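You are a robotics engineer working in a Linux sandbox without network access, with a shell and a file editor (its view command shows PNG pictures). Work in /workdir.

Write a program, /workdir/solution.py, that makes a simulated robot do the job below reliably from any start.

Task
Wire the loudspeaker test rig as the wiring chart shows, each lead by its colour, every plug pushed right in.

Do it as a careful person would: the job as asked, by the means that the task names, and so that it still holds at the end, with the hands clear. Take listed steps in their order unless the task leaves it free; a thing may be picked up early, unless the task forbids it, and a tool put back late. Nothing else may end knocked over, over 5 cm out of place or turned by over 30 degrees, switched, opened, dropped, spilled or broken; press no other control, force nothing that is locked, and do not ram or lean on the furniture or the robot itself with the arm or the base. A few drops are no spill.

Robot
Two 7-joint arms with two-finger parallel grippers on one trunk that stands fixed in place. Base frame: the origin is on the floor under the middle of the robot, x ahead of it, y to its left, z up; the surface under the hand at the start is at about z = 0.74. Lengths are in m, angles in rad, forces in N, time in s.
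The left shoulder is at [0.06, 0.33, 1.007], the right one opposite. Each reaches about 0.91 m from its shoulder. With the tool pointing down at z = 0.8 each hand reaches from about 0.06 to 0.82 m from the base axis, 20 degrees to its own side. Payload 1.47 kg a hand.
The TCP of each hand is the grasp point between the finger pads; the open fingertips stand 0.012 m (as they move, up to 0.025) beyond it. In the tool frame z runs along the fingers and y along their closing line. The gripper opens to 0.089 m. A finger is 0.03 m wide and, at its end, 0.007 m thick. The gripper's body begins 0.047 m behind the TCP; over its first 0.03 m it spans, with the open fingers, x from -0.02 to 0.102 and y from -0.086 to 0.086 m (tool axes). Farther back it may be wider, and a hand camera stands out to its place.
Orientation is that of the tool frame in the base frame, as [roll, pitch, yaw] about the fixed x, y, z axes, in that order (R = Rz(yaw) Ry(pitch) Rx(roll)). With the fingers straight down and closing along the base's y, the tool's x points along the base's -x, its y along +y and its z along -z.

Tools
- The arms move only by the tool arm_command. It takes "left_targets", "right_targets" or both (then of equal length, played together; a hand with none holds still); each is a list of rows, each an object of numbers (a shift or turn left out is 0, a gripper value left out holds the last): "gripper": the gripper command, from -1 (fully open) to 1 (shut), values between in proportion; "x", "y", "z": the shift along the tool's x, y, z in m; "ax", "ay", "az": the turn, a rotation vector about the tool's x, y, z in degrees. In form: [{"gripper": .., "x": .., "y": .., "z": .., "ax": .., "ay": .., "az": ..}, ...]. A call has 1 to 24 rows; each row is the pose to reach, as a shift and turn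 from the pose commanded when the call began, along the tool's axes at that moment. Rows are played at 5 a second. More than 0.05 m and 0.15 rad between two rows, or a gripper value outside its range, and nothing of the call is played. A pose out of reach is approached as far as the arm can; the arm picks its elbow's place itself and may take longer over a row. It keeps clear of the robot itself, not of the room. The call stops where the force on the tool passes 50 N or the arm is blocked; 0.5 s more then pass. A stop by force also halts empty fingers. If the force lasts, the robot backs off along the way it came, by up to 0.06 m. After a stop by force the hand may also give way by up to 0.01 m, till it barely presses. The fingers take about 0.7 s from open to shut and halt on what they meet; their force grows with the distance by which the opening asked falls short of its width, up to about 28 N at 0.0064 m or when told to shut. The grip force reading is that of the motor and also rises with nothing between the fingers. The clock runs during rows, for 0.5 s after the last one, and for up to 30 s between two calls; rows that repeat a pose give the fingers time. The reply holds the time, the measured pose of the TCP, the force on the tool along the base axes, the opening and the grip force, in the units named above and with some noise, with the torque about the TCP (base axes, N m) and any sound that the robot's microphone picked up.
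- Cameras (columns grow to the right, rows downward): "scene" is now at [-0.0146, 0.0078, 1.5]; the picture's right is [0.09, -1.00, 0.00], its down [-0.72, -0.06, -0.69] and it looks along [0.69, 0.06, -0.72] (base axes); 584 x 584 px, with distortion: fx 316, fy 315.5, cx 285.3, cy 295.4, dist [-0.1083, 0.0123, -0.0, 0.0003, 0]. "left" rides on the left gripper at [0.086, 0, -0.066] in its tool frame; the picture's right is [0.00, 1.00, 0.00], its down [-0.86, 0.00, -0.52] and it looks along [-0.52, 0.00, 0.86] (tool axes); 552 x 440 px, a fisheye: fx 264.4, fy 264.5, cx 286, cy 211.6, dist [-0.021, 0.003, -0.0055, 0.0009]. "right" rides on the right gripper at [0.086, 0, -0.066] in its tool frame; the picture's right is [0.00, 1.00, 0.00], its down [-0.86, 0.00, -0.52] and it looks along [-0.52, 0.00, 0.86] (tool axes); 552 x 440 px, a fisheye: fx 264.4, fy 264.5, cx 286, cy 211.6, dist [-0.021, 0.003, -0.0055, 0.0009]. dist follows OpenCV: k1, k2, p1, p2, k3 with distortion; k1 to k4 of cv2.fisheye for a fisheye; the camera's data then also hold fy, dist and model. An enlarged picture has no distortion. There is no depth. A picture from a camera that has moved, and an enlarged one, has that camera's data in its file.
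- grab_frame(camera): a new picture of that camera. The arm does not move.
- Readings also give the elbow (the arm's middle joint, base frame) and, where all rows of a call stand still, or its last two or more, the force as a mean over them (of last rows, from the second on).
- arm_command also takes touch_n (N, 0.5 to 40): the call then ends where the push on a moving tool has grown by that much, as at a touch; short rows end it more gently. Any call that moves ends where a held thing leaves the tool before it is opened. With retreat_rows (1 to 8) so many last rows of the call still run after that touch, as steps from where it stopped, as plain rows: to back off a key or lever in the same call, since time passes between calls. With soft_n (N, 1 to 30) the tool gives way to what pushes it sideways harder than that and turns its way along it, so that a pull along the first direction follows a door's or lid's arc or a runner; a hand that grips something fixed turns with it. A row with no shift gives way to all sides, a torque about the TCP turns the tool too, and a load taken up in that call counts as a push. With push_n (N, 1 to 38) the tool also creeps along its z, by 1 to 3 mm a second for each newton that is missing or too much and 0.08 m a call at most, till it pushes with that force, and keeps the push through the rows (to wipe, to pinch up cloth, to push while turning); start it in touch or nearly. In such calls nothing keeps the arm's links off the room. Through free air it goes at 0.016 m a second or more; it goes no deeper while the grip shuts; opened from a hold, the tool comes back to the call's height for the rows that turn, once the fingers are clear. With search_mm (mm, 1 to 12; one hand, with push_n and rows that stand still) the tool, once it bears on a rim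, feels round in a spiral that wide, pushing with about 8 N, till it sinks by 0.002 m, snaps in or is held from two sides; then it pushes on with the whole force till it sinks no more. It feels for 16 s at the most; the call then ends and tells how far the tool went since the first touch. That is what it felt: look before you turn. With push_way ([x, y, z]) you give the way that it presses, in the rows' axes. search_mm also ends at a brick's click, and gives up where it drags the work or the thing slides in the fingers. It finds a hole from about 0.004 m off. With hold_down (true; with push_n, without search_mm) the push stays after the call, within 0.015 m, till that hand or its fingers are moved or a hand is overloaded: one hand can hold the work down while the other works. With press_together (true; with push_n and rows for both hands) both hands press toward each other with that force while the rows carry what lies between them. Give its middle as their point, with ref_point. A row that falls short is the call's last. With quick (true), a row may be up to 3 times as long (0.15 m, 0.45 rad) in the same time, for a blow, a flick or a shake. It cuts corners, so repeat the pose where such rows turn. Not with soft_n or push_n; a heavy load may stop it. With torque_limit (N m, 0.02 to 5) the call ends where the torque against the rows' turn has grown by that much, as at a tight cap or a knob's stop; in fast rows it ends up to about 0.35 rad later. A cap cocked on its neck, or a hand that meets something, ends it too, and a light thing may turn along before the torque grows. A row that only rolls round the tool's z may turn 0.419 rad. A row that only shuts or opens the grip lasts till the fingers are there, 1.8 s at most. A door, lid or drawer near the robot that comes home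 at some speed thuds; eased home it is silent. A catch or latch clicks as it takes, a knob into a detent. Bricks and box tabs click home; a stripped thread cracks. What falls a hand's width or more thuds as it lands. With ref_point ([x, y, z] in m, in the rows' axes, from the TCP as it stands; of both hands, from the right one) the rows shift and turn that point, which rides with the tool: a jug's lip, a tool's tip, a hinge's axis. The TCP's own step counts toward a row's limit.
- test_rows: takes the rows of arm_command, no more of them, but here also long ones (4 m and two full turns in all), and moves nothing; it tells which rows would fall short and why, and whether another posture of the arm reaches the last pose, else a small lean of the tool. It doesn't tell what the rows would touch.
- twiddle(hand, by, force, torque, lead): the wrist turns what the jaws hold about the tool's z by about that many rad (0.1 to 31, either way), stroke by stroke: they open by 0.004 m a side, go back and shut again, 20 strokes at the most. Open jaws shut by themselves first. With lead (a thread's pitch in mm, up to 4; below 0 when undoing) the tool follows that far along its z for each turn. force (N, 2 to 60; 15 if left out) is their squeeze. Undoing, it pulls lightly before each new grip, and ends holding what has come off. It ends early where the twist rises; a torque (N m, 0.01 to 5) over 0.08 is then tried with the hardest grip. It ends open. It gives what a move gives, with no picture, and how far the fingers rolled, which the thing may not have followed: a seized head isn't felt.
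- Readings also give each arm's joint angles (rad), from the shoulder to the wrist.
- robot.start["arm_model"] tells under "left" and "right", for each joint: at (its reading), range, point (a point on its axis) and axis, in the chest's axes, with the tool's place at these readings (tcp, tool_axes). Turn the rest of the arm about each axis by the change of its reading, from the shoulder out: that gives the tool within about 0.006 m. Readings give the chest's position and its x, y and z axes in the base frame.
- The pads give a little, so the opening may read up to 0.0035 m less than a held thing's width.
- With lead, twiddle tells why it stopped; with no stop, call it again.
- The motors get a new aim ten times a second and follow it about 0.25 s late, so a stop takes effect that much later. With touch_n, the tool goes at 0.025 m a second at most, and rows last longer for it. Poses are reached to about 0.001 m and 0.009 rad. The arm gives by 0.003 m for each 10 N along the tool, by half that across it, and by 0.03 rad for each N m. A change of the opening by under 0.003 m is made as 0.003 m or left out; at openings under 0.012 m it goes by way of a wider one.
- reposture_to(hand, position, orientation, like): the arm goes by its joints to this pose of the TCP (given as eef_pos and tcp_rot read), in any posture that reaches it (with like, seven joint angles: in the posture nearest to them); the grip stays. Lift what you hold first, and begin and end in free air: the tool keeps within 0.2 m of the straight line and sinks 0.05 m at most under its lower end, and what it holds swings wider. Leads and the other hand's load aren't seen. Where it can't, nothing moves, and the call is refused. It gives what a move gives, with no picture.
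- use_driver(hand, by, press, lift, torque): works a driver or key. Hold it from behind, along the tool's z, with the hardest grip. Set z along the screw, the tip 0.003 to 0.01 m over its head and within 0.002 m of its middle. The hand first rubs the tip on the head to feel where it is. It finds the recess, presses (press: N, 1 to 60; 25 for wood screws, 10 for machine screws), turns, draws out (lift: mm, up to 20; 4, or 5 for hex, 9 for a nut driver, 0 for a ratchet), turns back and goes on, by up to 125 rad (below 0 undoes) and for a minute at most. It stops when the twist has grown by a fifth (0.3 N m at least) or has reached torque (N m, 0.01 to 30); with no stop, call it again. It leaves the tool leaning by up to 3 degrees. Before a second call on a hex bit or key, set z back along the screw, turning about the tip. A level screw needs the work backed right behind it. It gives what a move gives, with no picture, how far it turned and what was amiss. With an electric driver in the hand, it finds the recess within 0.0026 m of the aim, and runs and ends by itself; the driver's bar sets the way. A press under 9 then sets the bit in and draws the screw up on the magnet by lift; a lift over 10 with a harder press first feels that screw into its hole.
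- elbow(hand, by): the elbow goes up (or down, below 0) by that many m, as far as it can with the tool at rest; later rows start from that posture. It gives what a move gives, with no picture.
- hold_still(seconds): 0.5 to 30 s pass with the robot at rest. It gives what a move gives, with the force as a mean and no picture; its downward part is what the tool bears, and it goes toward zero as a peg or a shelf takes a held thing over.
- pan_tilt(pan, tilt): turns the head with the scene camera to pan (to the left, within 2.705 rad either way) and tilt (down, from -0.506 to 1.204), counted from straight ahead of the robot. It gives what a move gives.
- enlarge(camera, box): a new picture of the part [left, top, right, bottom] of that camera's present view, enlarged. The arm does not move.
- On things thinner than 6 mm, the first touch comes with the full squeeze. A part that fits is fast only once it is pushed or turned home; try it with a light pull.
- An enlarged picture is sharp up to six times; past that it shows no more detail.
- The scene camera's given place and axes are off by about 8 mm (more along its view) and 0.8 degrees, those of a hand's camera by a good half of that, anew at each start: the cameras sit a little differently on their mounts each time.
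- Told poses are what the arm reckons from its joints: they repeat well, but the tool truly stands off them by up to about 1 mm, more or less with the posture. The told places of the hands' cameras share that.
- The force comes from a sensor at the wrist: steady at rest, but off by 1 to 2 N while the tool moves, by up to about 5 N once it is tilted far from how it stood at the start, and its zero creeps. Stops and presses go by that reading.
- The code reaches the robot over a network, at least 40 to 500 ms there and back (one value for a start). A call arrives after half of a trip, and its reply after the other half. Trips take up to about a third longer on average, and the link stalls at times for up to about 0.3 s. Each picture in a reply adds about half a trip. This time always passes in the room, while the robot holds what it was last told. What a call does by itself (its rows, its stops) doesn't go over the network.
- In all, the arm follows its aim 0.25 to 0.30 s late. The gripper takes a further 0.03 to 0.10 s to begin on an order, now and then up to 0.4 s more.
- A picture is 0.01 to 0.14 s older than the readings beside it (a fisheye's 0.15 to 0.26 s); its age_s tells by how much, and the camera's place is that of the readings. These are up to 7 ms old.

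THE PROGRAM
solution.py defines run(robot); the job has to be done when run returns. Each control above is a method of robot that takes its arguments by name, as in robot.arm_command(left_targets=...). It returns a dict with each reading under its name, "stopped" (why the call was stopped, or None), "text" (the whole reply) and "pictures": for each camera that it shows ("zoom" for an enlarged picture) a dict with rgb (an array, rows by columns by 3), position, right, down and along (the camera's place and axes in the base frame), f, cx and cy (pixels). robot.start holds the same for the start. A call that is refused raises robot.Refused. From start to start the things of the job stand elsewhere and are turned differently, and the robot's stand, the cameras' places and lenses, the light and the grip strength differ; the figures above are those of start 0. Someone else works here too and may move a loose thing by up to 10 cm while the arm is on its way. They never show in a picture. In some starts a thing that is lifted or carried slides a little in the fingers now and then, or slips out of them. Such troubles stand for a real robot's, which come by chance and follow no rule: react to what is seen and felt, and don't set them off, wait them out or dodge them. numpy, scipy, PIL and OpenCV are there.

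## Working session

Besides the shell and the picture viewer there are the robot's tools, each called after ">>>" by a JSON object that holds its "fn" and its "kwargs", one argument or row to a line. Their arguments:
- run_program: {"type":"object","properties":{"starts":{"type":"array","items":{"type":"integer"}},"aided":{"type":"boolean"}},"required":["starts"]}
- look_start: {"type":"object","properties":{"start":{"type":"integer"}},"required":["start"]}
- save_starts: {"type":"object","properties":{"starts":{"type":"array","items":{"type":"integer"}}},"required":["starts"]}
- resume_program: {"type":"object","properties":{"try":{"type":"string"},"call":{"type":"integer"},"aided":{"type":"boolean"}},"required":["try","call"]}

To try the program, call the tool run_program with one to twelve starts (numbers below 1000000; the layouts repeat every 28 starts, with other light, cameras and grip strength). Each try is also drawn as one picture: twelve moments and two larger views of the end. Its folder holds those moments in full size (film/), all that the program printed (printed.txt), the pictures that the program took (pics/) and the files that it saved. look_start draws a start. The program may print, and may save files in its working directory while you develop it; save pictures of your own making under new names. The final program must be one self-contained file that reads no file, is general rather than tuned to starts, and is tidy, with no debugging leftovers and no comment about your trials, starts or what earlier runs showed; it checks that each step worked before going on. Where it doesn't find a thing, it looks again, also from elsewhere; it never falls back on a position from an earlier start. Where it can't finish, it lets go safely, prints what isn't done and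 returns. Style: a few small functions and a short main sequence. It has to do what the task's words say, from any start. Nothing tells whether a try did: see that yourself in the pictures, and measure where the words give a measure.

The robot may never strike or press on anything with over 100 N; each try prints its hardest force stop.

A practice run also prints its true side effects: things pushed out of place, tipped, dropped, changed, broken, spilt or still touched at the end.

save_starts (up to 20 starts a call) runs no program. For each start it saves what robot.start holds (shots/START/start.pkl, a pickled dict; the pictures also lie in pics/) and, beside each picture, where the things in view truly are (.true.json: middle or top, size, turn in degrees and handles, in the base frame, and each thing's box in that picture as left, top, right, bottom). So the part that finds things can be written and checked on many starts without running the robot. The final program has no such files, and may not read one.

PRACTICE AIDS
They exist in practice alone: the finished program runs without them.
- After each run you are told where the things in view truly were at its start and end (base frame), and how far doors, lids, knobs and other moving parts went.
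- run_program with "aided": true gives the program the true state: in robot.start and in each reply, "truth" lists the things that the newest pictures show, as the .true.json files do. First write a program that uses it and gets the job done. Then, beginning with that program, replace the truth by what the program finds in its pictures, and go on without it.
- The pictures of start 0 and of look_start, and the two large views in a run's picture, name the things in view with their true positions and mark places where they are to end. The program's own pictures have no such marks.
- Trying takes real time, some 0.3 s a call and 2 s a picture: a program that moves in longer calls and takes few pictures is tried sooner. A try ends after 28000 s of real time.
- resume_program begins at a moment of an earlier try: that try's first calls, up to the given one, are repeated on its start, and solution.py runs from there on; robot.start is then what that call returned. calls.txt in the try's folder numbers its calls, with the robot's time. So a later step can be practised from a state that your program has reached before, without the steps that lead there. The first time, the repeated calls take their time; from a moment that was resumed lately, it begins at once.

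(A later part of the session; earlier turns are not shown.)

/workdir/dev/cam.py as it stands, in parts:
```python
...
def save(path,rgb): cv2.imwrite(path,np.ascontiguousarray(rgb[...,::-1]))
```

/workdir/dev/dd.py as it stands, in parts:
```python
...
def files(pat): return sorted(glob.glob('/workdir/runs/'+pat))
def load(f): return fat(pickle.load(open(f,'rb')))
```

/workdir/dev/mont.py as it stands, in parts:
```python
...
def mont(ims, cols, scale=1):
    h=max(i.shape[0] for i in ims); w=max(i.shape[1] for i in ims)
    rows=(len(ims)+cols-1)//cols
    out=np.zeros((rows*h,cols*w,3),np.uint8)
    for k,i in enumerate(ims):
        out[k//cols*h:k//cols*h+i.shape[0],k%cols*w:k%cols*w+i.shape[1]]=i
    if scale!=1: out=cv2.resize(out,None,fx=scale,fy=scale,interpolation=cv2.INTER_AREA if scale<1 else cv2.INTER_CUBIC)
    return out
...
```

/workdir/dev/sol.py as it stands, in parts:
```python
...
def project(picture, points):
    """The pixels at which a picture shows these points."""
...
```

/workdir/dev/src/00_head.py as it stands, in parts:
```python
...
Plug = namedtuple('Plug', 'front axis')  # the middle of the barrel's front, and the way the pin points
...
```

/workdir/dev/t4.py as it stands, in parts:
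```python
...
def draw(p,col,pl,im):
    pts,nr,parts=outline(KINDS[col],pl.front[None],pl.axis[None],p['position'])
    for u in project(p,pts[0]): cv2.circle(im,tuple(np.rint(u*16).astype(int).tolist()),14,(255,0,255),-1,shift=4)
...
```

```bash
cd /workdir; cat dev/src/50_plugs.py dev/src/60_work.py; cat dev/devhead.py dev/build.py dev/dd.py
```

```text
# ---------------------------------------------------------------- seeing plugs

def chroma(rgb):
    """Colours without their brightness."""
    return (rgb + 6) / (rgb + 6).sum(-1, keepdims=True) - 1 / 3


def features(picture, colour):
    """For each pixel: how much it has this plug colour, and the logarithms of its red, green and blue."""
    rgb = cv2.GaussianBlur(picture['rgb'].astype(np.float32), (0, 0), 1.0) / np.float32(picture['cast'])
    found, wanted = chroma(rgb), chroma(np.float32(KINDS[colour].rgb))
    if colour == 'white':
        size = 2 * min(round(0.017 * picture['f'] / (picture['position'][2] - TABLE_Z)), 100) + 1
        ground = cv2.medianBlur(np.uint8(rgb.max(2).clip(0, 255)), size)
        tint = np.clip(np.log((rgb.mean(2) + 8) / (ground + 8.0)) / 0.25, -0.3, 1)
        tint *= np.clip(2 - np.linalg.norm(found, axis=2) / 0.04, 0, 1)
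    else:
        along = found @ unit(wanted)
        aside = np.linalg.norm(found - along[..., None] * unit(wanted), axis=2)
        tint = np.clip(1.8 * (along - 1.3 * aside) / np.linalg.norm(wanted), 0, 1)
    return np.dstack([tint, np.log(rgb + 8)]).astype(np.float32)


def spot_plugs(pictures, colour, middle, axes, size):
    """How much a plug seems to lie at each of many places and headings round `middle`: scores, places, headings."""
    u, v = (np.arange(-n // 2 - 34, n // 2 + 34) / 1000 for n in np.rint(np.array(size) * 1000))
    grid, headings, total = plane(middle, *axes.T[:2], u, v), np.arange(0, 2 * np.pi, np.pi / 16), []
    for picture in pictures:
        view = cv2.GaussianBlur(sample(features(picture, colour), project(picture, grid)), (0, 0), 1.2)
        view[~within(picture, grid, 3)] = np.nan
        tint, light, scores = view[..., 0], view[..., 1:].max(2), []
        for c, s in zip(np.cos(headings), np.sin(headings)):
            def at(image, *places):
                steps = [(round(34 + a * s + b * c), round(34 + a * c - b * s)) for a, b in places]
                return np.array([image[i:i + len(v) - 68:2, j:j + len(u) - 68:2] for i, j in steps])
            barrel = at(tint, *product((-8, 0, 8), (-3.5, 3.5)))
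            round_it = at(tint, (-6, 12), (6, 12), (-6, -12), (6, -12), (22, 5), (22, -5), (-21, 0))
            fill = np.clip((barrel.mean(0) + barrel.min(0)) / 2 - round_it, -0.5, 1).mean(0).clip(0)
            dark = at(light, (-21, 10), (-21, -10), (0, 0)).mean(0) - at(light, (-19, 0), (-21, 0)).mean(0)
            cord = np.fmax.reduce(at(tint, *product((-31,), (-6, -3, 0, 3, 6))), initial=0)
            scores.append(fill * np.clip(dark / 0.6, 0, 1) * np.clip(0.5 + cord, 0, 1))
        total.append(scores)
    total = np.array(total)
    total = np.nansum(total, 0) / np.isfinite(total).sum(0).clip(1)
    return total, grid[34:-34:2, 34:-34:2], headings + heading_of(axes[:, 0])


def peaks(scores, places, headings, least):
    """The separate best places of such a map, as scores and plugs."""
    best, found = scores.max(0), []
    while best.max() > least and len(found) < 6:
        where = np.unravel_index(best.argmax(), best.shape)
        axis = level(headings[scores[:, where[0], where[1]].argmax()])
        found.append((best.max(), Plug(places[where] + axis * BARREL / 2, axis)))
        best[np.linalg.norm(places - places[where], axis=2) < 0.025] = 0
    return found


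def outline(kind, fronts, axes, eye):
    """Points on the outlines of plugs as seen from `eye`, their outward normals, and which part each is of."""
    sight = unit(fronts - axes * BARREL / 2 - eye)
    away = np.sum(axes * sight, 1, keepdims=True)
    side, ahead = unit(np.cross(axes, sight)), unit(axes - away * sight)
    bulge, marks = np.sign(away) * unit(away * axes - sight), []

    def edge(part, radius, *distances):
        for distance, sign in product(distances, (-1, 1)):
            marks.append((fronts + distance * axes + sign * radius * side, sign * side, part))

    def rim(part, radius, distance, bend, facing, *shares):
        for share in np.r_[shares, np.negative(shares)]:
            rest = np.sqrt(1 - share ** 2)
            marks.append((fronts + distance * axes + radius * (share * side + bend * rest * bulge),
                          unit(bend * facing * share * np.abs(away) * side + facing * rest * ahead), part))
    edge('barrel', kind.radius, *np.linspace(-BARREL + 0.002, -0.002, 6))
    rim('front', kind.radius - 0.0005, -0.0002, 1, 1, 0.15, 0.45, 0.75)
    rim('barrel', kind.radius - 0.0005, 0.0004 - BARREL, -1, -1, 0.78, 0.88)
    rim('neck', np.where(away > 0, 0.00375, -kind.radius), -BARREL, 1, -1, 0.15, 0.45)
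    edge('relief', 0.0033, -BARREL - 0.0045)
    edge('relief', 0.0030, -BARREL - 0.0075)
    edge('pin', kind.pin_radius, *(kind.pin * np.array([0.55, 0.8])))
    rim('pin', kind.pin_radius / 2, kind.pin, 1, 1, 0.3)
    points, normals, parts = zip(*marks)
    return np.stack(points, 1), np.stack(normals, 1), np.array(parts)


def outline_score(views, kind, fronts, axes, blur):
    """How well the pictures show an edge of the right sort at each point of these plugs' outlines."""
    scores = []
    for picture, image in views:
        points, normals, parts = outline(kind, fronts, axes, picture['position'])
        inside, outside = (sample(image, project(picture, points + sign * blur * normals)) for sign in (-1, 1))
        step = inside - outside
        tint, light, any_edge = step[..., 0], step[..., 1:].mean(2), np.linalg.norm(step[..., 1:], axis=2)
        score = np.select([parts == 'relief', parts == 'pin'], [np.tanh(-light / 0.5), np.tanh(any_edge / 0.5)],
                          0.7 * np.tanh(1.2 * tint) + 0.3 * np.tanh(any_edge / 0.8))
        scores.append(score * within(picture, points))
    return np.mean(scores, 0)


def fit_plug(pictures, colour, guess):
    """The plug that best fits the outlines in the pictures, and its score."""
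    views = [(picture, features(picture, colour)) for picture in pictures]

    def plugs(x):
        axes = level(x[:, 3]) * np.cos(x[:, 4:]) - UP * np.sin(x[:, 4:])
        return x[:, :3] + axes * BARREL / 2, axes
    x = np.r_[guess.front - guess.axis * BARREL / 2, heading_of(guess.axis), np.arcsin(-guess.axis[2])]
    for blur, spread in (0.0025, 1.0), (0.0012, 0.4), (0.0005, 0.15):
        x, score = climb(lambda x: outline_score(views, KINDS[colour], *plugs(x), blur).mean(1),
                         x, spread * np.array([0.003, 0.003, 0.004, 0.15, 0.25]))
    front, axis = plugs(x[None])
    return score, Plug(front[0], axis[0])


def fit_held(arm, picture, colour, guess):
    """The plug between the fingers, in the tool frame, and its score."""
    views, axes, tcp = [(picture, features(picture, colour))], arm.axes, arm.at([0, 0, 0])

    def plugs(x):
        axis = np.column_stack([-np.cos(x[:, 3]), 0 * x[:, 3], np.sin(x[:, 3])])
        return x[:, :3] + axis * BARREL / 2, axis

    def score(x):
        front, axis = plugs(x)
        seen = outline_score(views, KINDS[colour], tcp + front @ axes.T, axis @ axes.T, blur).mean(1)
        return seen - 0.01 * np.log1p(np.sum(np.square((x - start) / [0.002, 0.0005, 0.0015, 0.08]), 1))
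    x = start = np.r_[guess.front - guess.axis * BARREL / 2, np.arcsin(guess.axis[2])]
    for blur, spread in (0.0016, 1.0), (0.0008, 0.5), (0.0004, 0.2):
        x, best = climb(score, x, spread * np.array([0.003, 0.0005, 0.003, 0.12]))
    front, axis = plugs(x[None])
    return best, Plug(front[0], axis[0])
# ---------------------------------------------------------------- wiring

def nominal_hold(kind):
    """How a plug is meant to lie in the tool frame."""
    axis, below = np.array([-np.cos(LEAN), 0, np.sin(LEAN)]), np.array([np.sin(LEAN), 0, np.cos(LEAN)])
    return Plug([FINGER_HALF, 0, FINGER_END] + 0.033 * axis - (kind.radius - 0.0008) * below, axis)


def grasp_pose(kind, plug):
    return pose_with(nominal_hold(kind).front, plug.front, heading_of(-plug.axis), np.arcsin(-plug.axis[2]) - LEAN)


def seat_pose(hold, socket, heading):
    """The pose at which a plug held like this is upright and right in."""
    return pose_with(hold.front, socket, heading, np.arccos(hold.axis[2]))


def wiring_way(rig, kind, plug, socket, heading, bend):
    """From home down to a plug, with it into its socket, and home again."""
    grasp = grasp_pose(kind, plug)
    seat = seat_pose(nominal_hold(kind), rig.sockets[socket], rig.home[3] + heading)
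    back, above = -level(seat[3]), shifted(grasp, 0.07 * UP)
    gate = shifted(seat, (kind.pin + 0.03) * UP + 0.035 * back)
    halfway = np.r_[(above[:3] + gate[:3]) / 2 + 0.015 * UP, seat[3] + bend, 0.3]
    away = shifted(seat, 0.045 * back + 0.02 * UP)
    risen = np.r_[away[:3] + 0.04 * back + 0.09 * UP, away[3], 0.6]
    return Way(rig.home, above, grasp, above, halfway, gate, seat, away, risen, rig.home)


Way = namedtuple('Way', 'home above grasp lifted halfway gate seat away risen end')


def trailing_cost(rig, plug, socket):
    """How awkwardly the lead's other plug will lie once the first is in this socket."""
    reach = rig.local(plug.front)[:2] - [SOCKET_U[socket], 0]
    length = np.linalg.norm(reach)
    u, v = [SOCKET_U[socket], 0] + reach / length * np.clip(length, 0.24, 0.29)
    return 40 * (max(0, 0.0 - u) + max(0, u - 0.46) + max(0, 0.11 - v) + max(0, v - 0.26)) + 6 * max(0, 0.27 - length)


def survey(arm, rig):
    """Pictures of the table from home."""
    return [arm.look(rig.at([[u, 0.05, -0.04], [u + 0.24, 0.3, -0.04]]), 0) for u in (-0.08, 0.11, 0.30)]


def loose_plugs(pictures, rig, colour, count):
    found = peaks(*spot_plugs(pictures, colour, rig.at([0.225, 0.18, -0.038]), rig.axes, (0.6, 0.26)), 0.4)
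    log('  found', colour, [(round(float(s), 2), rig.local(p.front).round(3).tolist(), round(np.degrees(heading_of(p.axis) - rig.heading))) for s, p in found[:3]])  # DEV
    return [plug for _, plug in found[:count]]


def locate(arm, rig, colour, guess):
    """Look at a plug closely from two places; gives it as it truly lies."""
    above, middle = shifted(grasp_pose(KINDS[colour], guess), 0.07 * UP), guess.front - guess.axis * BARREL / 2
    side = level(above[3] + np.pi / 2)
    side *= np.sign(side @ (rig.home[:3] - middle))
    pictures, window = [], middle + 0.045 * np.array(list(product((-1, 1), (-1, 1), (0,))))
    for pose in shifted(above, 0.06 * side + 0.03 * UP), above:
        arm.move(pose)
        pictures.append(arm.look(window, 0))
    found = [peak for height in (0.007, 0.015, 0.024, 0.036, 0.053) for peak in peaks(
        *spot_plugs(pictures, colour, np.r_[middle[:2], rig.origin[2] - RIG_HEIGHT + height], np.eye(3), (0.06, 0.06)), 0.1)[:1]]
    found = [plug for _, plug in sorted(found, key=lambda peak: -peak[0])[:2]] + [guess]
    score, plug = max((fit_plug(pictures, colour, plug) for plug in found), key=lambda fit: fit[0])
    log('  located', round(score, 2), rig.local(plug.front) * 1000 + [0, 0, 46], 'head', round(np.degrees(heading_of(plug.axis) - rig.heading)), 'dip', round(np.degrees(np.arcsin(-plug.axis[2]))), 'moved', (plug.front - guess.front) * 1000)  # DEV
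    dump('locate', pictures=pictures, colour=colour, plug=plug, guess=guess, origin=rig.origin, heading=rig.heading)  # DEV
    if score < 0.38:
        raise Trouble(f'the {colour} plug is not where it was')
    return plug


def pick(arm, rig, kind, plug):
    """Take a plug by its barrel; gives how it lies in the tool frame."""
    table = rig.origin[2] - RIG_HEIGHT - 0.0005
    if abs(plug.axis[2]) < 0.1 and plug.front[2] - plug.axis[2] * BARREL / 2 < table + kind.radius + 0.0025:
        plug = Plug(np.r_[plug.front[:2], table + kind.radius], level(heading_of(plug.axis)))
    grasp, gap = grasp_pose(kind, plug), 2 * kind.radius + 0.009
    arm.move(shifted(grasp, 0.04 * UP), shifted(grasp, 0.014 * UP), gap=gap)
    lowest = min((grasp[:3] + tool_axes(grasp) @ [x, 0, FINGER_END])[2] for x in (-FINGER_HALF, FINGER_HALF)) - table
    for _ in range(3):
        touched = arm.feel((grasp[2] - arm.pose[2] - 0.003 * (lowest < 0.002)) * UP, 4)
        high = arm.pose[2] - grasp[2]
        log('  down', touched, 'high', round(high * 1000, 1), 'lowest', round(lowest * 1000, 1), arm.read('force'))  # DEV
        if high < 0.0015 + max(0, -lowest):
            break
        arm.grip(gap + 0.014)
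        arm.shift(0.008 * UP)
        arm.grip(gap - 0.002)
    else:
        raise Trouble('something lies in the way of the fingers')
    if touched:
        arm.shift(0.001 * UP)
    arm.grip(0)
    log('  gripped', arm.read('finger_gap'), arm.read('finger_force'), arm.read('force'))  # DEV
    if not holding(arm, kind):
        raise Trouble('the fingers did not close on the plug')
    return Plug((plug.front - arm.pose[:3]) @ arm.axes * [1, 0, 1], unit(plug.axis @ arm.axes * [1, 0, 1]))


def holding(arm, kind):
    return -0.003 < arm.read('finger_gap') - 2 * kind.radius < 0.0015


def aim(arm, rig, colour, hold, socket, heading):
    """Stand the held plug upright over its socket by sight; gives how it is held and the socket's place."""
    kind, place = KINDS[colour], rig.sockets[socket]
    for _ in range(4):
        arm.move(shifted(seat_pose(hold, place, heading), (kind.pin + 0.012) * UP), step=0.02)
        if not holding(arm, kind):
            raise Trouble(f'the {colour} plug slipped out')
        picture = arm.look([arm.at(hold.front - 0.04 * hold.axis), place], 16)
        score, seen = fit_held(arm, picture, colour, hold)
        ring = find_socket(picture, rig.sockets[socket], 0.003, 0.0025 + 2 * kind.pin_radius, 0.0002)
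        log('  aim', round(score, 2), seen.front * 1000, 'lean', round(np.degrees(np.arcsin(seen.axis[2])), 1), 'moved', (seen.front - hold.front) * 1000, 'ring', round(float(NOW['ring']), 2), None if ring is None else (ring - rig.sockets[socket]) * 1000, arm.read('force'))  # DEV
        dump('aim', pictures=[picture], colour=colour, hold=hold, seen=seen, tcp=arm.pose[:3], axes=arm.axes, socket=rig.sockets[socket], ring=ring)  # DEV
        settled = np.linalg.norm(seen.front - hold.front) < 0.002 and seen.axis @ hold.axis > np.cos(0.06)
        hold, place = seen, place if ring is None else ring
        if settled:
            return hold, place
    raise Trouble(f'the {colour} plug does not keep still in the fingers')


def insert(arm, rig, colour, hold, socket, heading):
    kind = KINDS[colour]
    for _ in range(4):
        hold, place = aim(arm, rig, colour, hold, socket, heading)
        arm.move(shifted(seat_pose(hold, place, heading), (kind.pin + 0.004) * UP), step=0.02)

        def depth():
            return place[2] - arm.at(hold.front + kind.pin * hold.axis)[2]
        rest = arm.read('force')
        stopped = arm.feel(-0.011 * UP, 7, 0.002)
        log('  enter', stopped, 'depth', round(depth() * 1000, 1), arm.read('force') - rest, 'off', (arm.at(hold.front + kind.pin * hold.axis) - place) * 1000)  # DEV
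        if depth() > 0.003:
            break
        dump('rim', pictures=[arm.look([arm.at(hold.front - 0.04 * hold.axis), place], 16)], colour=colour, hold=hold, seen=hold, tcp=arm.pose[:3], axes=arm.axes, socket=rig.sockets[socket], ring=place)  # DEV
        arm.shift(0.008 * UP)
    else:
        raise Trouble(f'the {colour} plug did not enter its socket')
    for force in (16, 24):
        stopped = arm.feel((depth() - kind.pin - 0.004) * UP, force - (arm.read('force') - rest)[2], 0.002)
        log('  push', stopped, 'depth', round(depth() * 1000, 1), arm.read('force') - rest, arm.reading.get('heard'))  # DEV
        if arm.reading.get('heard'):
            break
    dump('in', pictures=[arm.look([arm.at(hold.front - 0.04 * hold.axis), place], 16)], colour=colour, hold=hold, seen=hold, tcp=arm.pose[:3], axes=arm.axes, socket=rig.sockets[socket], ring=place)  # DEV
    arm.grip(2 * kind.radius + 0.007)


def seating(arm, rig, colour, socket):
    """How far the plug in this socket stands proud, or None if none is seen there."""
    kind, place = KINDS[colour], rig.sockets[socket]
    picture = arm.look([place, place + 0.05 * UP], 16)
    heights = np.arange(-0.003, kind.pin, 0.0002)
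    fronts, views = place + heights[:, None] * UP, [(picture, features(picture, colour))]
    scores = sum(outline_score(views, kind, fronts, np.tile(-UP, (len(fronts), 1)), blur).mean(1) for blur in (0.0005, 0.001)) / 2
    log('  seating', colour, socket, round(heights[scores.argmax()] * 1000, 1), round(scores.max(), 2))  # DEV
    dump('seat', pictures=[picture], colour=colour, socket=place, height=heights[scores.argmax()])  # DEV
    return heights[scores.argmax()] if scores.max() > 0.3 else None


def plug_in(arm, rig, colour, sockets):
    """Bring one plug of this lead into one of these sockets."""
    kind = KINDS[colour]
    pictures = survey(arm, rig)
    dump('survey', pictures=pictures, colour=colour, origin=rig.origin, heading=rig.heading)  # DEV
    plugs = loose_plugs(pictures, rig, colour, len(sockets))
    if not plugs:
        raise Trouble(f'no {colour} plug was found')
    choices = list(product(range(len(plugs)), sockets, np.radians(np.arange(-45, 61, 15)), (-0.5, 0.3)))
    ways = [wiring_way(rig, kind, plugs[k], *rest) for k, *rest in choices]
    costs = [0.3 * abs(heading) + (trailing_cost(rig, plugs[1 - k], socket) if len(plugs) == 2 else 0)
             for k, socket, heading, _ in choices]
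    k, socket, heading, bend = choices[set_out(arm, rig, ways, costs)]
    log('>>', colour, 'plug', k, 'socket', socket, 'heading', round(np.degrees(heading)), bend)  # DEV
    plug = locate(arm, rig, colour, plugs[k])
    way = wiring_way(rig, kind, plug, socket, heading, bend)
    hold = pick(arm, rig, kind, plug)
    arm.move(way.lifted, way.halfway, way.gate, step=0.03)
    insert(arm, rig, colour, hold, socket, way.seat[3])
    rig.filled.add(socket)
    arm.move(way.away, step=0.02)
    arm.grip(0.05)
    seating(arm, rig, colour, socket)
    arm.move(way.risen, way.end, gap=FULL_GAP)


def run(robot):
    robot = Spy(robot)  # DEV
    rig = find_rig(robot)
    left, right = Arm(robot, 'left'), Arm(robot, 'right')
    arm, idle = (right, left) if rig.heading < -0.4 else (left, right)
    park(idle, rig)
    go_home(arm, rig)
    calibrate(arm, rig)
    wiring = read_chart(arm, rig)
    log(wiring)  # DEV
    for colour in ('green', 'white', 'red', 'yellow', 'blue', 'purple'):
        for attempt in range(3):
            sockets = [s for s in wiring[colour] if s not in rig.filled]
            if sockets:
                try:
                    plug_in(arm, rig, colour, sockets)
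                except Trouble as trouble:
                    log('TROUBLE', trouble)  # DEV
                    arm.grip(0.024)
                    arm.shift(0.06 * UP)
                    go_home(arm, rig)
    log('END', sorted(rig.filled))  # DEV

import pickle, time, os
np.set_printoptions(precision=4, suppress=True, linewidth=200)
_log = open('log.txt', 'w') if __name__ != 'sol' else None
_dump = []
NOW = {}
def log(*a):
    print('[%s #%s c%.0f]' % (NOW.get('t'), NOW.get('n'), time.process_time()), *a, file=_log, flush=True)
def dump(tag, **kw):
    if _log is None: return
    def slim(v):
        if isinstance(v, dict): return {k: (cv2.imencode('.png', x)[1] if k == 'rgb' else slim(x)) for k, x in v.items() if k not in ('maps',)}
        if isinstance(v, list): return [slim(x) for x in v]
        if hasattr(v, '_asdict'): return dict(v._asdict())
        return v
    _dump.append(1)
    pickle.dump(slim(dict(kw, t=NOW.get('t'), truth=NOW.get('truth'))), open('d%03d_%s.pkl' % (len(_dump), tag), 'wb'))
class Spy:
    def __init__(s, robot): s._r = robot; NOW['n'] = 0
    def __getattr__(s, name):
        f = getattr(s._r, name)
        if name in ('start', 'Refused'): return f
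        def call(**kw):
            NOW['n'] += 1
            r = f(**kw)
            NOW['t'] = r.get('time_s', NOW.get('t')); NOW['truth'] = r.get('truth')
            odd = {k: v for k, v in r.items() if v is not None and not k.startswith(('left_', 'right_', 'chest', 'head', 'time', 'text', 'truth', 'pictures', 'taken', 'left joints', 'right joints', 'hardest', 'stops so far'))}
            odd = {k: str(v)[:90] for k, v in odd.items() if 'as was asked' not in str(v) and k != 'heard' or k == 'heard' and v != 'snap'}
            if odd and name not in ('enlarge', 'grab_frame'): log('   !', name, odd)
            return r
        return call
import sys,glob,re
final='final' in sys.argv
parts=[open(f).read() for f in sorted(glob.glob('/workdir/dev/src/*.py'))]
s='\n\n'.join(parts)
if final:
    s=''.join(l for l in s.splitlines(True) if '# DEV' not in l)
else:
    s=s.replace('\nUP = ',open('/workdir/dev/devhead.py').read()+'\nUP = ',1)
    for a in sys.argv[1:]:
        if a.endswith('.py'): s+='\n\n'+open('/workdir/dev/'+a).read()
open('/workdir/dev/sol.py' if 'lib' in sys.argv else '/workdir/solution.py','w').write(s)
import pickle,glob,cv2,numpy as np
def fat(v):
    if isinstance(v,dict): return {k:(cv2.imdecode(x,1) if k=='rgb' and x.ndim<3 else fat(x)) for k,x in v.items()}
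    if isinstance(v,list): return [fat(x) for x in v]
    return v
def files(pat): return sorted(glob.glob('/workdir/runs/'+pat))
def load(f): return fat(pickle.load(open(f,'rb')))
```

```bash
cd /workdir; cat dev/t4.py; cat dev/cam.py dev/mont.py; ls runs/011_start3 | head -100 | tr '\n' ' '
```

```text
from dd import *
from sol import *
import cam,time
from mont import mont
def truth(things,col):
    T=[t for t in things if t['name'].startswith(col)]
    if not T: return []
    ends=np.array([t for t in T if 'lead' in t['name']][0]['corners']); out=[]
    for t in T:
        if 'plug' in t['name']:
            c=np.array(t['centre']); e=ends[np.argmin(np.linalg.norm(ends-c,axis=1))]; a=unit(c-e); L=t['size'][2]
            out.append(Plug(c+a*(0.038-L/2),a))
    return out
def cast_of(p,rig):
    g=plane(rig.at([0,0.1,-0.046]),*rig.axes.T[:2],np.arange(0,.4,.005),np.arange(0,.15,.005))
    c=np.median(sample(p['rgb'],project(p,g)).reshape(-1,3),0); return c/c.mean()
def draw(p,col,pl,im):
    pts,nr,parts=outline(KINDS[col],pl.front[None],pl.axis[None],p['position'])
    for u in project(p,pts[0]): cv2.circle(im,tuple(np.rint(u*16).astype(int).tolist()),14,(255,0,255),-1,shift=4)
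if __name__=='__main__':
  ims=[]
  for n in (0,1,8,12,15,20):
    d=load(files(f'010_start{n}/d*home.pkl')[0]); rig=Rig(d['origin'],d['heading']); cast=cast_of(d['pictures'][3],rig)
    P=[dict(p,cast=cast) for p in d['pictures'][:3]]
    print('start',n)
    for col in KINDS:
        t=time.time(); F=peaks(*spot_plugs(P,col,rig.at([0.235,0.17,-0.039]),rig.axes,(0.62,0.26)),0.15); T=truth(d['things'],col)
        print(' ',col.ljust(6),' '.join('%.2f(%s)'%(s,'%.0f'%(min(np.linalg.norm(p.front-q.front) for q in T)*1000) if T else '?') for s,p in F),end=' |')
        for f in files(f'010_start{n}/d*close.pkl'):
            C=[dict(p,cast=cast) for p in load(f)['pictures']]
            for s,pl in F[:2]:
                if C and all(within(p,pl.front,40) and within(p,pl.front-0.038*pl.axis,20) for p in C):
                    sc,q=fit_plug(C,col,pl); tr=min(T,key=lambda t:np.linalg.norm(t.front-q.front)) if T else q
                    print(' %.2f'%sc,((q.front-tr.front)*1000).round(1),'z%.1f'%(q.front[2]*1000-740),'dip%.0f'%np.degrees(-q.axis[2]),end='')
                    im=C[1]['rgb'].copy(); draw(C[1],col,q,im); u=project(C[1],q.front-0.012*q.axis); ims.append(cv2.getRectSubPix(im,(160,260),tuple(u)))
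        print()
  cam.save('../view/a.png',mont(ims,10))
import numpy as np, cv2, pickle, json
def project(p, P):
    P=np.asarray(P,float)
    d=P-np.asarray(p['position'])
    x=d@np.asarray(p['right']); y=d@np.asarray(p['down']); z=d@np.asarray(p['along'])
    m=p.get('model'); k=p.get('dist')
    if m=='fisheye':
        r=np.hypot(x,y)+1e-12; th=np.arctan2(r,z); t2=th*th
        td=th*(1+t2*(k[0]+t2*(k[1]+t2*(k[2]+t2*k[3]))))
        u,v=x/r*td,y/r*td
    else:
        z=np.maximum(z,1e-6)
        u,v=x/z,y/z
        if m=='radial':
            r2=u*u+v*v; s=1+r2*(k[0]+r2*(k[1]+r2*k[4]))
            u,v=u*s+2*k[2]*u*v+k[3]*(r2+2*u*u), v*s+k[2]*(r2+2*v*v)+2*k[3]*u*v
    return np.stack([p['cx']+p['f']*u,p['cy']+p.get('fy',p['f'])*v],-1)
def ortho(p,z,x0,x1,y0,y1,res):
    xs=np.arange(x1,x0,-res); ys=np.arange(y1,y0,-res)
    X,Y=np.meshgrid(xs,ys,indexing='ij')
    uv=project(p,np.stack([X,Y,np.full_like(X,z)],-1)).astype(np.float32)
    return cv2.remap(np.ascontiguousarray(p['rgb']),uv[...,0],uv[...,1],cv2.INTER_CUBIC)
def start(n): return pickle.load(open(f'/workdir/shots/{n}/start.pkl','rb'))
def load(path):
    p=json.load(open(path.replace('.png','.json')))
    p={k:(np.array(v) if isinstance(v,list) else v) for k,v in p.items()}
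    p['rgb']=cv2.imread(path)[...,::-1].copy()
    return p
def save(path,rgb): cv2.imwrite(path,np.ascontiguousarray(rgb[...,::-1]))
import sys, cv2, numpy as np
def mont(ims, cols, scale=1):
    h=max(i.shape[0] for i in ims); w=max(i.shape[1] for i in ims)
    rows=(len(ims)+cols-1)//cols
    out=np.zeros((rows*h,cols*w,3),np.uint8)
    for k,i in enumerate(ims):
        out[k//cols*h:k//cols*h+i.shape[0],k%cols*w:k%cols*w+i.shape[1]]=i
    if scale!=1: out=cv2.resize(out,None,fx=scale,fy=scale,interpolation=cv2.INTER_AREA if scale<1 else cv2.INTER_CUBIC)
    return out
if __name__=='__main__':
    out,cols,scale=sys.argv[1],int(sys.argv[2]),float(sys.argv[3])
    cv2.imwrite(out,mont([cv2.imread(f) for f in sys.argv[4:]],cols,scale))
calls.txt d001_calib.pkl d002_chart.pkl d003_chart.pkl d004_survey.pkl d005_locate.pkl d006_aim.pkl d007_aim.pkl d008_in.pkl d009_seat.pkl d010_survey.pkl d011_locate.pkl d012_aim.pkl d013_in.pkl d014_seat.pkl d015_survey.pkl d016_locate.pkl d017_aim.pkl d018_in.pkl d019_seat.pkl d020_survey.pkl d021_locate.pkl d022_aim.pkl d023_in.pkl d024_seat.pkl d025_survey.pkl d026_locate.pkl d027_aim.pkl d028_aim.pkl d029_in.pkl d030_seat.pkl d031_survey.pkl d032_locate.pkl d033_aim.pkl d034_in.pkl d035_seat.pkl d036_survey.pkl d037_locate.pkl d038_aim.pkl d039_aim.pkl d040_rim.pkl d041_aim.pkl d042_in.pkl d043_seat.pkl d044_survey.pkl d045_locate.pkl d046_aim.pkl d047_aim.pkl d048_rim.pkl d049_aim.pkl d050_rim.pkl d051_aim.pkl d052_in.pkl d053_seat.pkl d054_survey.pkl d055_locate.pkl d056_aim.pkl d057_in.pkl d058_seat.pkl d059_survey.pkl d060_locate.pkl d061_aim.pkl d062_aim.pkl d063_in.pkl d064_seat.pkl d065_survey.pkl d066_locate.pkl d067_aim.pkl d068_in.pkl d069_seat.pkl d070_survey.pkl d071_locate.pkl d072_aim.pkl d073_in.pkl d074_seat.pkl film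 film.png log.txt pics printed.txt solution.py 
```

```bash
cd /workdir; grep -vE " move | swing |adjust|as much as" runs/011_start3/log.txt | cut -c1-190 | head -130
```

```text
[None #0 c5]   plan 0.1 0 of 7 None [0.  0.  0.  0.  0.  0.  0.  0.  0.  0.  0.  0.  0.  0.  0.  0.  0.  0.  0.  0.  0.  0.  0.  0.  0.1 0. ]
[11.1 #3 c5]   plan 0.63 0 of 1 [-0.7553  0.1805  1.2321  1.8182 -0.1784  1.2675 -1.0456] [0.  0.  0.  0.  0.  0.  0.  0.  0.  0.  0.  0.  0.  0.  0.  0.  0.  0.  0.  0.  0.  0.  0.  0.  0.1
[16.1 #7 c6] row 0.8560250864680662 [-0.006 -0.018  0.     0.002]
[16.1 #7 c7]   plan 0.12 0 of 45 None [0.  0.  0.  0.  0.  0.  0.  0.  0.  0.  0.  0.  0.  0.  0.  0.  0.  0.  0.  0.  0.  0.  0.  0.  0.1 0. ]
[24.8 #10 c8]   plan 0.34 0 of 45 [-0.1909  0.074   0.6102  1.8371 -0.0448  1.2442 -1.1347] [0.  0.  0.  0.  0.  0.  0.  0.  0.  0.  0.  0.  0.  0.  0.  0.  0.  0.  0.  0.  0.  0.  0.  0.  0
[33.6 #14 c9]   plan 0.23 0 of 45 None [0.1 0.  0.  0.  0.  0.  0.  0.  0.  0.  0.  0.  0.  0.  0.  0.  0.  0.  0.  0.  0.  0.  0.  0.  0.1 0. ]
[41.2 #17 c11]   plan 0.1 0 of 45 None [0.  0.  0.  0.  0.  0.  0.  0.  0.  0.  0.  0.  0.  0.  0.  0.  0.  0.  0.  0.  0.  0.  0.  0.  0.1 0. ]
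[49.0 #21 c14]   plan 0.1 0 of 1 None [0.  0.  0.  0.  0.  0.  0.  0.  0.  0.  0.  0.  0.  0.  0.  0.  0.  0.  0.  0.  0.  0.  0.  0.  0.1 0. ]
[53.9 #24 c15] chart [0.12 0.01 0.72 0.63 0.67 0.75 0.82 0.79 0.75 0.7  0.04 0.02] [0.024 0.355 0.192 0.192]
[53.9 #24 c15]   plan 0.1 0 of 1 None [0.  0.  0.  0.  0.  0.  0.  0.  0.  0.  0.  0.  0.  0.  0.  0.  0.  0.  0.  0.  0.  0.  0.  0.  0.1 0. ]
[58.6 #27 c16] chart [0.79 0.36 0.74 0.63 0.7  0.74 0.82 0.78 0.75 0.22 0.56 0.61] [0.022 0.358 0.192 0.192]
[58.6 #27 c16] {'green': [1, 5], 'white': [0, 2], 'yellow': [3, 9], 'purple': [4, 6], 'red': [8, 11], 'blue': [7, 10]}
[58.6 #30 c17]   found green [(0.86, [-0.031, 0.1, -0.038], -180), (0.83, [0.381, 0.108, -0.038], 0)]
[58.6 #30 c17]   plan 0.96 21 of 64 None [0.  0.  0.  0.  0.  0.  0.  0.  0.  0.  0.  0.  0.  0.  0.  0.1 0.  0.  0.  0.  0.  0.  0.  0.  0.1 0. ]
[58.6 #30 c17] >> green plug 0 socket 5 heading -15 0.3
[65.4 #34 c18]   located 0.69 [-31.2285 100.4125   5.4136] head -179 dip 0 moved [-0.2294  0.412  -2.5864]
[69.6 #36 c18]   down True high -0.3 lowest 0.8 [0.1 0.1 0.6]
[71.9 #38 c18]   gripped 0.0119 28.0 [ 0.4 -0.3 -0.1]
[79.5 #42 c18]   aim 0.7 [-18.3413  -0.6099  25.3611] lean 13.6 moved [-0.3274 -0.6099 -2.2123] ring 0.82 [-0.0357  0.455   0.    ] [ 0.5  0.7 -0.6]
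[80.8 #44 c18]   aim 0.7 [-17.6909  -0.5872  25.1558] lean 14.2 moved [ 0.6505  0.0227 -0.2053] ring 0.83 [0.1018 0.0047 0.    ] [ 0.7  0.6 -0.7]
[84.2 #46 c18]   enter True depth 4.2 [ 0.3 -0.3  0.1] off [-0.117   0.2075 -4.213 ]
[86.4 #47 c18]   push True depth 8.6 [-0.3  0.1  0.1] None
[88.0 #48 c18]   push False depth 8.8 [-4.3  4.3 18. ] None
[92.6 #53 c19]   seating green 5 5.2 0.7
[96.2 #57 c19]   found green [(0.92, [0.401, 0.105, -0.038], -11)]
[96.2 #57 c19]   plan 0.54 3 of 16 None [0.  0.  0.  0.  0.  0.  0.  0.1 0.  0.  0.  0.  0.  0.  0.  0.  0.  0.  0.  0.  0.  0.  0.  0.1 0.1 0. ]
[96.2 #57 c19] >> green plug 0 socket 1 heading -30 0.3
[102.3 #61 c20]   located 0.63 [399.6673 106.0504   7.4125] head -7 dip 1 moved [-1.0654  0.7793 -0.5875]
[106.6 #63 c20]   down True high -0.3 lowest 0.8 [0.4 0.1 1. ]
[109.0 #65 c20]   gripped 0.0116 28.0 [0.2 0.2 0.3]
[116.7 #69 c20]   aim 0.64 [-18.8535  -0.2156  27.1277] lean 11.2 moved [-0.2915 -0.2156 -0.7289] ring 0.76 [-0.1987  0.6065  0.    ] [ 0.5  0.5 -0.9]
[119.8 #71 c20]   enter False depth 4.8 [-0.2  1.5  6.5] off [-0.0319 -0.0315 -4.7526]
[121.6 #72 c20]   push True depth 10.3 [-0.5 -0.4 -2.2] None
[123.0 #73 c20]   push False depth 10.6 [-1.7  3.5 19.3] None
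[127.7 #78 c21]   seating green 1 4.0 0.67
[131.3 #82 c21]   found white [(0.96, [0.429, 0.146, -0.038], 0), (0.96, [0.021, 0.127, -0.038], -169)]
[131.3 #82 c22]   plan 0.45 52 of 64 None [0.  0.  0.  0.  0.  0.  0.  0.  0.  0.  0.  0.  0.  0.  0.  0.1 0.  0.  0.  0.  0.  0.  0.  0.1 0.1 0. ]
[131.3 #82 c22] >> white plug 1 socket 2 heading -15 -0.5
[137.7 #86 c23]   located 0.69 [ 19.8224 129.7149   5.3106] head -177 dip 2 moved [-1.452   2.4429 -2.6894]
[142.6 #88 c23]   down True high -0.1 lowest 0.8 [-0.1 -0.3  1.1]
[144.4 #90 c23]   gripped 0.0119 27.9 [ 0.3 -0.4  0.1]
[153.3 #94 c23]   aim 0.49 [-20.2562  -0.4887  27.8797] lean 12.2 moved [-1.5459 -0.4887  0.4769] ring 0.88 [-0.0711  0.3979  0.    ] [ 0.6  0.8 -0.6]
[156.5 #96 c23]   enter False depth 5.5 [-0.7  1.   3.6] off [-0.2167 -0.3455 -5.5085]
[158.6 #97 c23]   push True depth 11.5 [ 0.5 -1.6  0.4] None
[160.0 #98 c23]   push False depth 11.5 [-2.8  1.6 16.3] None
[164.4 #103 c23]   seating white 2 3.8 0.28
[167.8 #107 c24]   found white [(1.0, [0.344, 0.129, -0.038], 22)]
[167.8 #107 c24]   plan 0.76 5 of 16 None [0.  0.  0.  0.  0.  0.  0.  0.  0.  0.  0.  0.  0.  0.  0.  0.1 0.  0.  0.  0.  0.  0.  0.  0.3 0.1 0. ]
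[167.8 #107 c24] >> white plug 0 socket 0 heading -15 0.3
[173.1 #111 c25]   located 0.66 [347.2994 129.0689   6.4444] head 16 dip 1 moved [ 3.3657 -0.2812 -1.5556]
[177.8 #113 c25]   down True high -0.2 lowest 0.8 [-0.2  0.   0.5]
[180.2 #115 c25]   gripped 0.0119 27.7 [-0.1 -0.1  0.3]
[187.5 #119 c26]   aim 0.5 [-17.7146  -0.5104  27.5454] lean 12.7 moved [ 0.3356 -0.5104 -0.3143] ring 0.88 [-0.1757  0.7063  0.    ] [ 0.9  0.5 -1. ]
[190.6 #121 c26]   enter False depth 6.9 [-0.3  0.1  3.2] off [ 0.2618  0.0543 -6.9185]
[192.4 #122 c26]    ! arm_command {'heard': 'snap'}
[192.4 #122 c26]   push False depth 15.6 [-1.1  1.  10. ] snap
[196.8 #127 c26]   seating white 0 -0.6 0.34
[200.2 #131 c26]   found red [(0.98, [0.045, 0.178, -0.038], -180), (0.97, [0.457, 0.178, -0.038], 0)]
[200.2 #131 c27]   plan 0.74 40 of 64 [ 0.3985  0.0594 -0.      1.8279 -0.0001  1.2544 -1.1703] [0.  0.  0.  0.  0.  0.  0.  0.  0.  0.  0.  0.  0.  0.  0.  0.1 0.  0.  0.  0.  0.  0.  0.  0
[203.4 #132 c27] >> red plug 1 socket 8 heading 15 -0.5
[208.2 #136 c28]   located 0.66 [458.4086 178.1664   3.8447] head 0 dip -2 moved [ 1.4082  0.1695 -4.1553]
[212.3 #138 c28]   down True high -0.3 lowest 0.8 [-0.4  0.   0.4]
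[214.4 #140 c28]   gripped 0.014 27.6 [ 0.  -0.3 -0.1]
[221.9 #144 c28]   aim 0.76 [-16.6443  -0.9139  26.1151] lean 11.2 moved [ 1.8142 -0.9139 -0.6418] ring 0.68 [-0.3818  0.1251  0.    ] [ 0.2  1.1 -0.6]
[223.3 #146 c28]   aim 0.78 [-16.1598  -0.7706  26.156 ] lean 11.0 moved [0.4845 0.1433 0.0409] ring 0.61 [-0.308  -0.2828  0.    ] [ 0.4  0.9 -0.3]
[226.5 #148 c28]   enter False depth 7.6 [0.2 0.1 0.3] off [-0.3626 -0.0697 -7.5643]
[229.9 #149 c28]   push False depth 28.3 [-2.3  2.   9.2] None
[231.2 #150 c28]    ! arm_command {'heard': 'snap'}
[231.2 #150 c28]   push False depth 31.4 [-3.   3.1 12.9] snap
[235.8 #155 c28]   seating red 8 -0.8 0.63
[239.3 #159 c29]   found red [(0.96, [0.099, 0.164, -0.038], 124)]
[239.3 #159 c29]   plan 0.82 8 of 16 [ 0.6938  0.0622 -0.3046  1.8279  0.0195  1.2545 -1.1851] [0.  0.  0.  0.  0.  0.  0.  0.  0.  0.  0.  0.  0.  0.  0.  0.1 0.2 0.  0.  0.  0.  0.  0.  0.
[241.7 #160 c29] >> red plug 0 socket 11 heading 15 -0.5
[244.9 #164 c30]   located 0.67 [ 99.8721 162.9303   5.893 ] head 128 dip 7 moved [ 0.6517 -0.7088 -2.107 ]
[248.9 #166 c30]   down False high -0.4 lowest 4.2 [ 0.  -0.6 -0.2]
[250.3 #167 c30]   gripped 0.014 28.0 [ 0.1 -0.6 -0.1]
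[256.4 #170 c30]   aim 0.69 [-18.774   -0.7122  24.9578] lean 12.3 moved [ 0.1903 -0.7122 -0.4989] ring 0.63 [-0.08   -0.4544  0.    ] [ 0.4  1.4 -0.7]
[259.5 #172 c30]   enter False depth 7.2 [ 0.1 -0.1  0.6] off [-0.4251  0.0726 -7.1607]
[262.8 #173 c30]   push True depth 20.6 [ 0.8 -0.5  0.4] None
[264.9 #174 c30]   push False depth 21.0 [-9.3  4.7 16.7] None
[269.0 #179 c30]   seating red 11 10.0 0.71
[272.6 #183 c31]   found yellow [(0.96, [0.433, 0.206, -0.038], 0), (0.94, [0.019, 0.208, -0.038], -180)]
[272.6 #183 c31]   plan 0.45 36 of 64 None [0.  0.  0.  0.  0.  0.  0.  0.  0.  0.  0.  0.  0.  0.  0.  0.1 0.  0.  0.  0.  0.  0.  0.  0.1 0.1 0. ]
[272.6 #183 c31] >> yellow plug 1 socket 3 heading -15 -0.5
[278.6 #187 c32]   located 0.73 [ 21.7539 208.0947   5.3723] head -180 dip -1 moved [ 2.7537  0.1007 -2.6277]
[282.9 #189 c32]   down True high -0.3 lowest 0.8 [ 0.1 -0.4  0.5]
[285.3 #191 c32]   gripped 0.0119 27.9 [ 0.2 -0.4 -0.4]
[294.2 #195 c32]   aim 0.66 [-17.2896  -1.0431  25.0871] lean 11.8 moved [ 1.7182 -1.0431 -2.822 ] ring 0.69 [0.0136 0.0455 0.    ] [ 0.7  0.7 -0.9]
[295.5 #197 c32]   aim 0.69 [-17.1094  -0.6024  24.6698] lean 12.0 moved [ 0.1801  0.4407 -0.4173] ring 0.29 None [ 0.8  0.8 -1. ]
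[298.3 #199 c32]   enter True depth -1.7 [ 0.1 -0.2  0. ] off [-0.5644 -0.3253  1.6733]
[300.5 #203 c32]   aim 0.69 [-17.5235  -0.5548  24.4753] lean 11.1 moved [-0.4141  0.0476 -0.1945] ring 0.38 None [ 0.8  0.7 -1.1]
[303.6 #205 c32]   enter False depth 5.1 [0.2 1.2 4.5] off [ 0.1732  0.1992 -5.0603]
[305.4 #206 c32]   push True depth 8.1 [-0.6  0.8  0.7] None
[307.0 #207 c32]   push False depth 10.3 [-3.8  3.8 16.1] None
[311.7 #212 c33]   seating yellow 3 3.6 0.68
[315.1 #216 c33]   found yellow [(0.96, [0.337, 0.17, -0.038], 34)]
[315.1 #216 c33]   plan 0.36 8 of 16 None [0.  0.  0.  0.  0.  0.  0.  0.  0.  0.  0.  0.  0.  0.  0.  0.1 0.  0.  0.  0.  0.  0.  0.  0.  0.1 0. ]
[315.1 #216 c33] >> yellow plug 0 socket 9 heading 15 -0.5
[320.0 #220 c34]   located 0.67 [336.3976 169.1571   6.9905] head 34 dip -1 moved [-0.2416 -0.6214 -1.0095]
[324.1 #222 c34]   down True high -0.1 lowest 0.8 [ 0.3 -0.2  0.4]
[326.5 #224 c34]   gripped 0.0119 27.4 [ 0.5 -0.5  0. ]
[332.6 #227 c34]   aim 0.66 [-17.1722  -0.9943  25.8179] lean 12.8 moved [ 1.2266 -0.9943 -2.0011] ring 0.77 [-0.0594  0.0066  0.    ] [ 0.4  1.4 -0.5]
[333.9 #229 c34]   aim 0.67 [-17.1652  -0.7174  25.8086] lean 12.9 moved [ 0.007   0.2769 -0.0094] ring 0.66 [-0.3413 -0.1667  0.    ] [ 0.8  1.5 -0.6]
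[337.1 #231 c34]   enter True depth 0.5 [-0.7  0.   0.6] off [ 0.7032 -0.4727 -0.4571]
[339.3 #235 c35]   aim 0.74 [-17.2703  -0.7343  25.4122] lean 10.2 moved [-0.1051 -0.0169 -0.3964] ring 0.7 [-0.3275 -0.2385  0.    ] [ 0.9  1.2 -0.7]
[342.5 #237 c35]   enter True depth -0.3 [ 0.  -0.3  0.1] off [ 0.5562 -0.9595  0.2697]
[344.7 #241 c35]   aim 0.76 [-17.215   -0.4175  25.1132] lean 9.0 moved [ 0.0553  0.3167 -0.299 ] ring 0.76 [-0.2807 -0.6125  0.    ] [ 0.5  1.2 -1. ]
[348.3 #243 c35]   enter True depth 3.4 [-0.1 -0.3  1.1] off [-0.1796  0.0393 -3.4027]
[350.7 #244 c35]   push True depth 7.2 [-0.2 -0.6  0.5] None
[352.6 #245 c35]   push False depth 7.3 [-8.3  3.6 16.1] None
[357.3 #250 c35]   seating yellow 9 6.2 0.79
[360.7 #254 c35]   found blue [(0.98, [0.043, 0.238, -0.038], -180), (0.96, [0.459, 0.238, -0.038], 0)]
[360.7 #254 c36]   plan 0.38 8 of 64 None [0.  0.  0.  0.  0.  0.  0.  0.  0.  0.  0.  0.  0.  0.  0.  0.1 0.  0.  0.  0.  0.  0.  0.  0.  0.1 0. ]
[360.7 #254 c36] >> blue plug 0 socket 7 heading 15 -0.5
[366.7 #258 c37]   located 0.68 [ 46.9197 238.305    7.6149] head 180 dip 0 moved [ 3.919   0.3137 -0.3851]
[371.0 #260 c37]   down True high -0.2 lowest 0.8 [ 0.3 -0.1  0.1]
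[372.8 #262 c37]   gripped 0.014 27.6 [ 0.4 -0.1  0.1]
[380.9 #266 c37]   aim 0.69 [-19.5246  -0.8894  26.2341] lean 10.3 moved [-0.5017 -0.8894 -0.5782] ring 0.25 None [ 0.5  1.2 -0.6]
[384.1 #268 c37]   enter False depth 7.1 [0.1 0.2 0.4] off [ 0.1418  0.5448 -7.0784]
[386.7 #269 c37]   push True depth 14.9 [-0.4  0.9  0.6] None
[389.1 #270 c37]   push True depth 17.0 [-0.3  0.7 -3.3] None
[394.1 #275 c37]   seating blue 7 13.8 0.78
[397.5 #279 c38]   found blue [(0.97, [0.416, 0.218, -0.038], 101)]
[397.5 #279 c38]   plan 0.4 9 of 16 None [0.  0.  0.  0.  0.  0.  0.  0.  0.  0.  0.  0.  0.  0.  0.  0.1 0.  0.  0.  0.  0.  0.  0.  0.  0.1 0. ]
[397.5 #279 c38] >> blue plug 0 socket 10 heading 15 0.3
[402.1 #283 c39]   located 0.69 [418.0782 217.6503   5.0543] head 96 dip -1 moved [ 1.8097 -0.0768 -2.9457]
[406.4 #285 c39]   down True high 0.0 lowest 0.8 [ 0.3 -0.5  0.2]
[408.2 #287 c39]   gripped 0.014 28.3 [ 0.2 -0.7 -0.2]
[413.9 #290 c39]   aim 0.67 [-16.3683  -0.8613  25.4566] lean 11.9 moved [ 2.4401 -0.8613 -1.277 ] ring 0.63 [-0.4937 -0.1189  0.    ] [ 0.9  0.9 -0.8]
[415.2 #292 c39]   aim 0.69 [-16.5576  -0.7922  25.6777] lean 11.6 moved [-0.1893  0.0691  0.2211] ring 0.59 [-0.3066 -0.5119  0.    ] [ 0.9  1.1 -0.8]
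```

```bash
cd /workdir/dev; python3 build.py lib; cat > t6.py <<'E'
from t4 import *
import sys
ims=[]
for f in files(sys.argv[1])[int(sys.argv[2]):int(sys.argv[3])]:
    d=load(f); p=d['pictures'][0]; im=p['rgb'].copy()
    s=d['seen']; pl=Plug(d['tcp']+d['axes']@s['front'],d['axes']@s['axis'])
    im=cv2.resize(im,None,fx=1,fy=1)
    draw(p,d['colour'],pl,im)
    u=project(p,d['socket']); cv2.drawMarker(im,tuple(np.rint(u).astype(int).tolist()),(0,255,255),0,12,1)
    cv2.putText(im,f.split('/')[-1][:-4]+' %.0f'%d['t'],(5,20),0,0.6,(255,255,0),2)
    ims.append(im)
print(ims[0].shape)
cam.save('../view/a.png',mont(ims,int(sys.argv[4]),float(sys.argv[5])))
E
python3 t6.py '011_start3/d*_in.pkl' 0 12 4 0.8
```

```text
(552, 552, 3)
```

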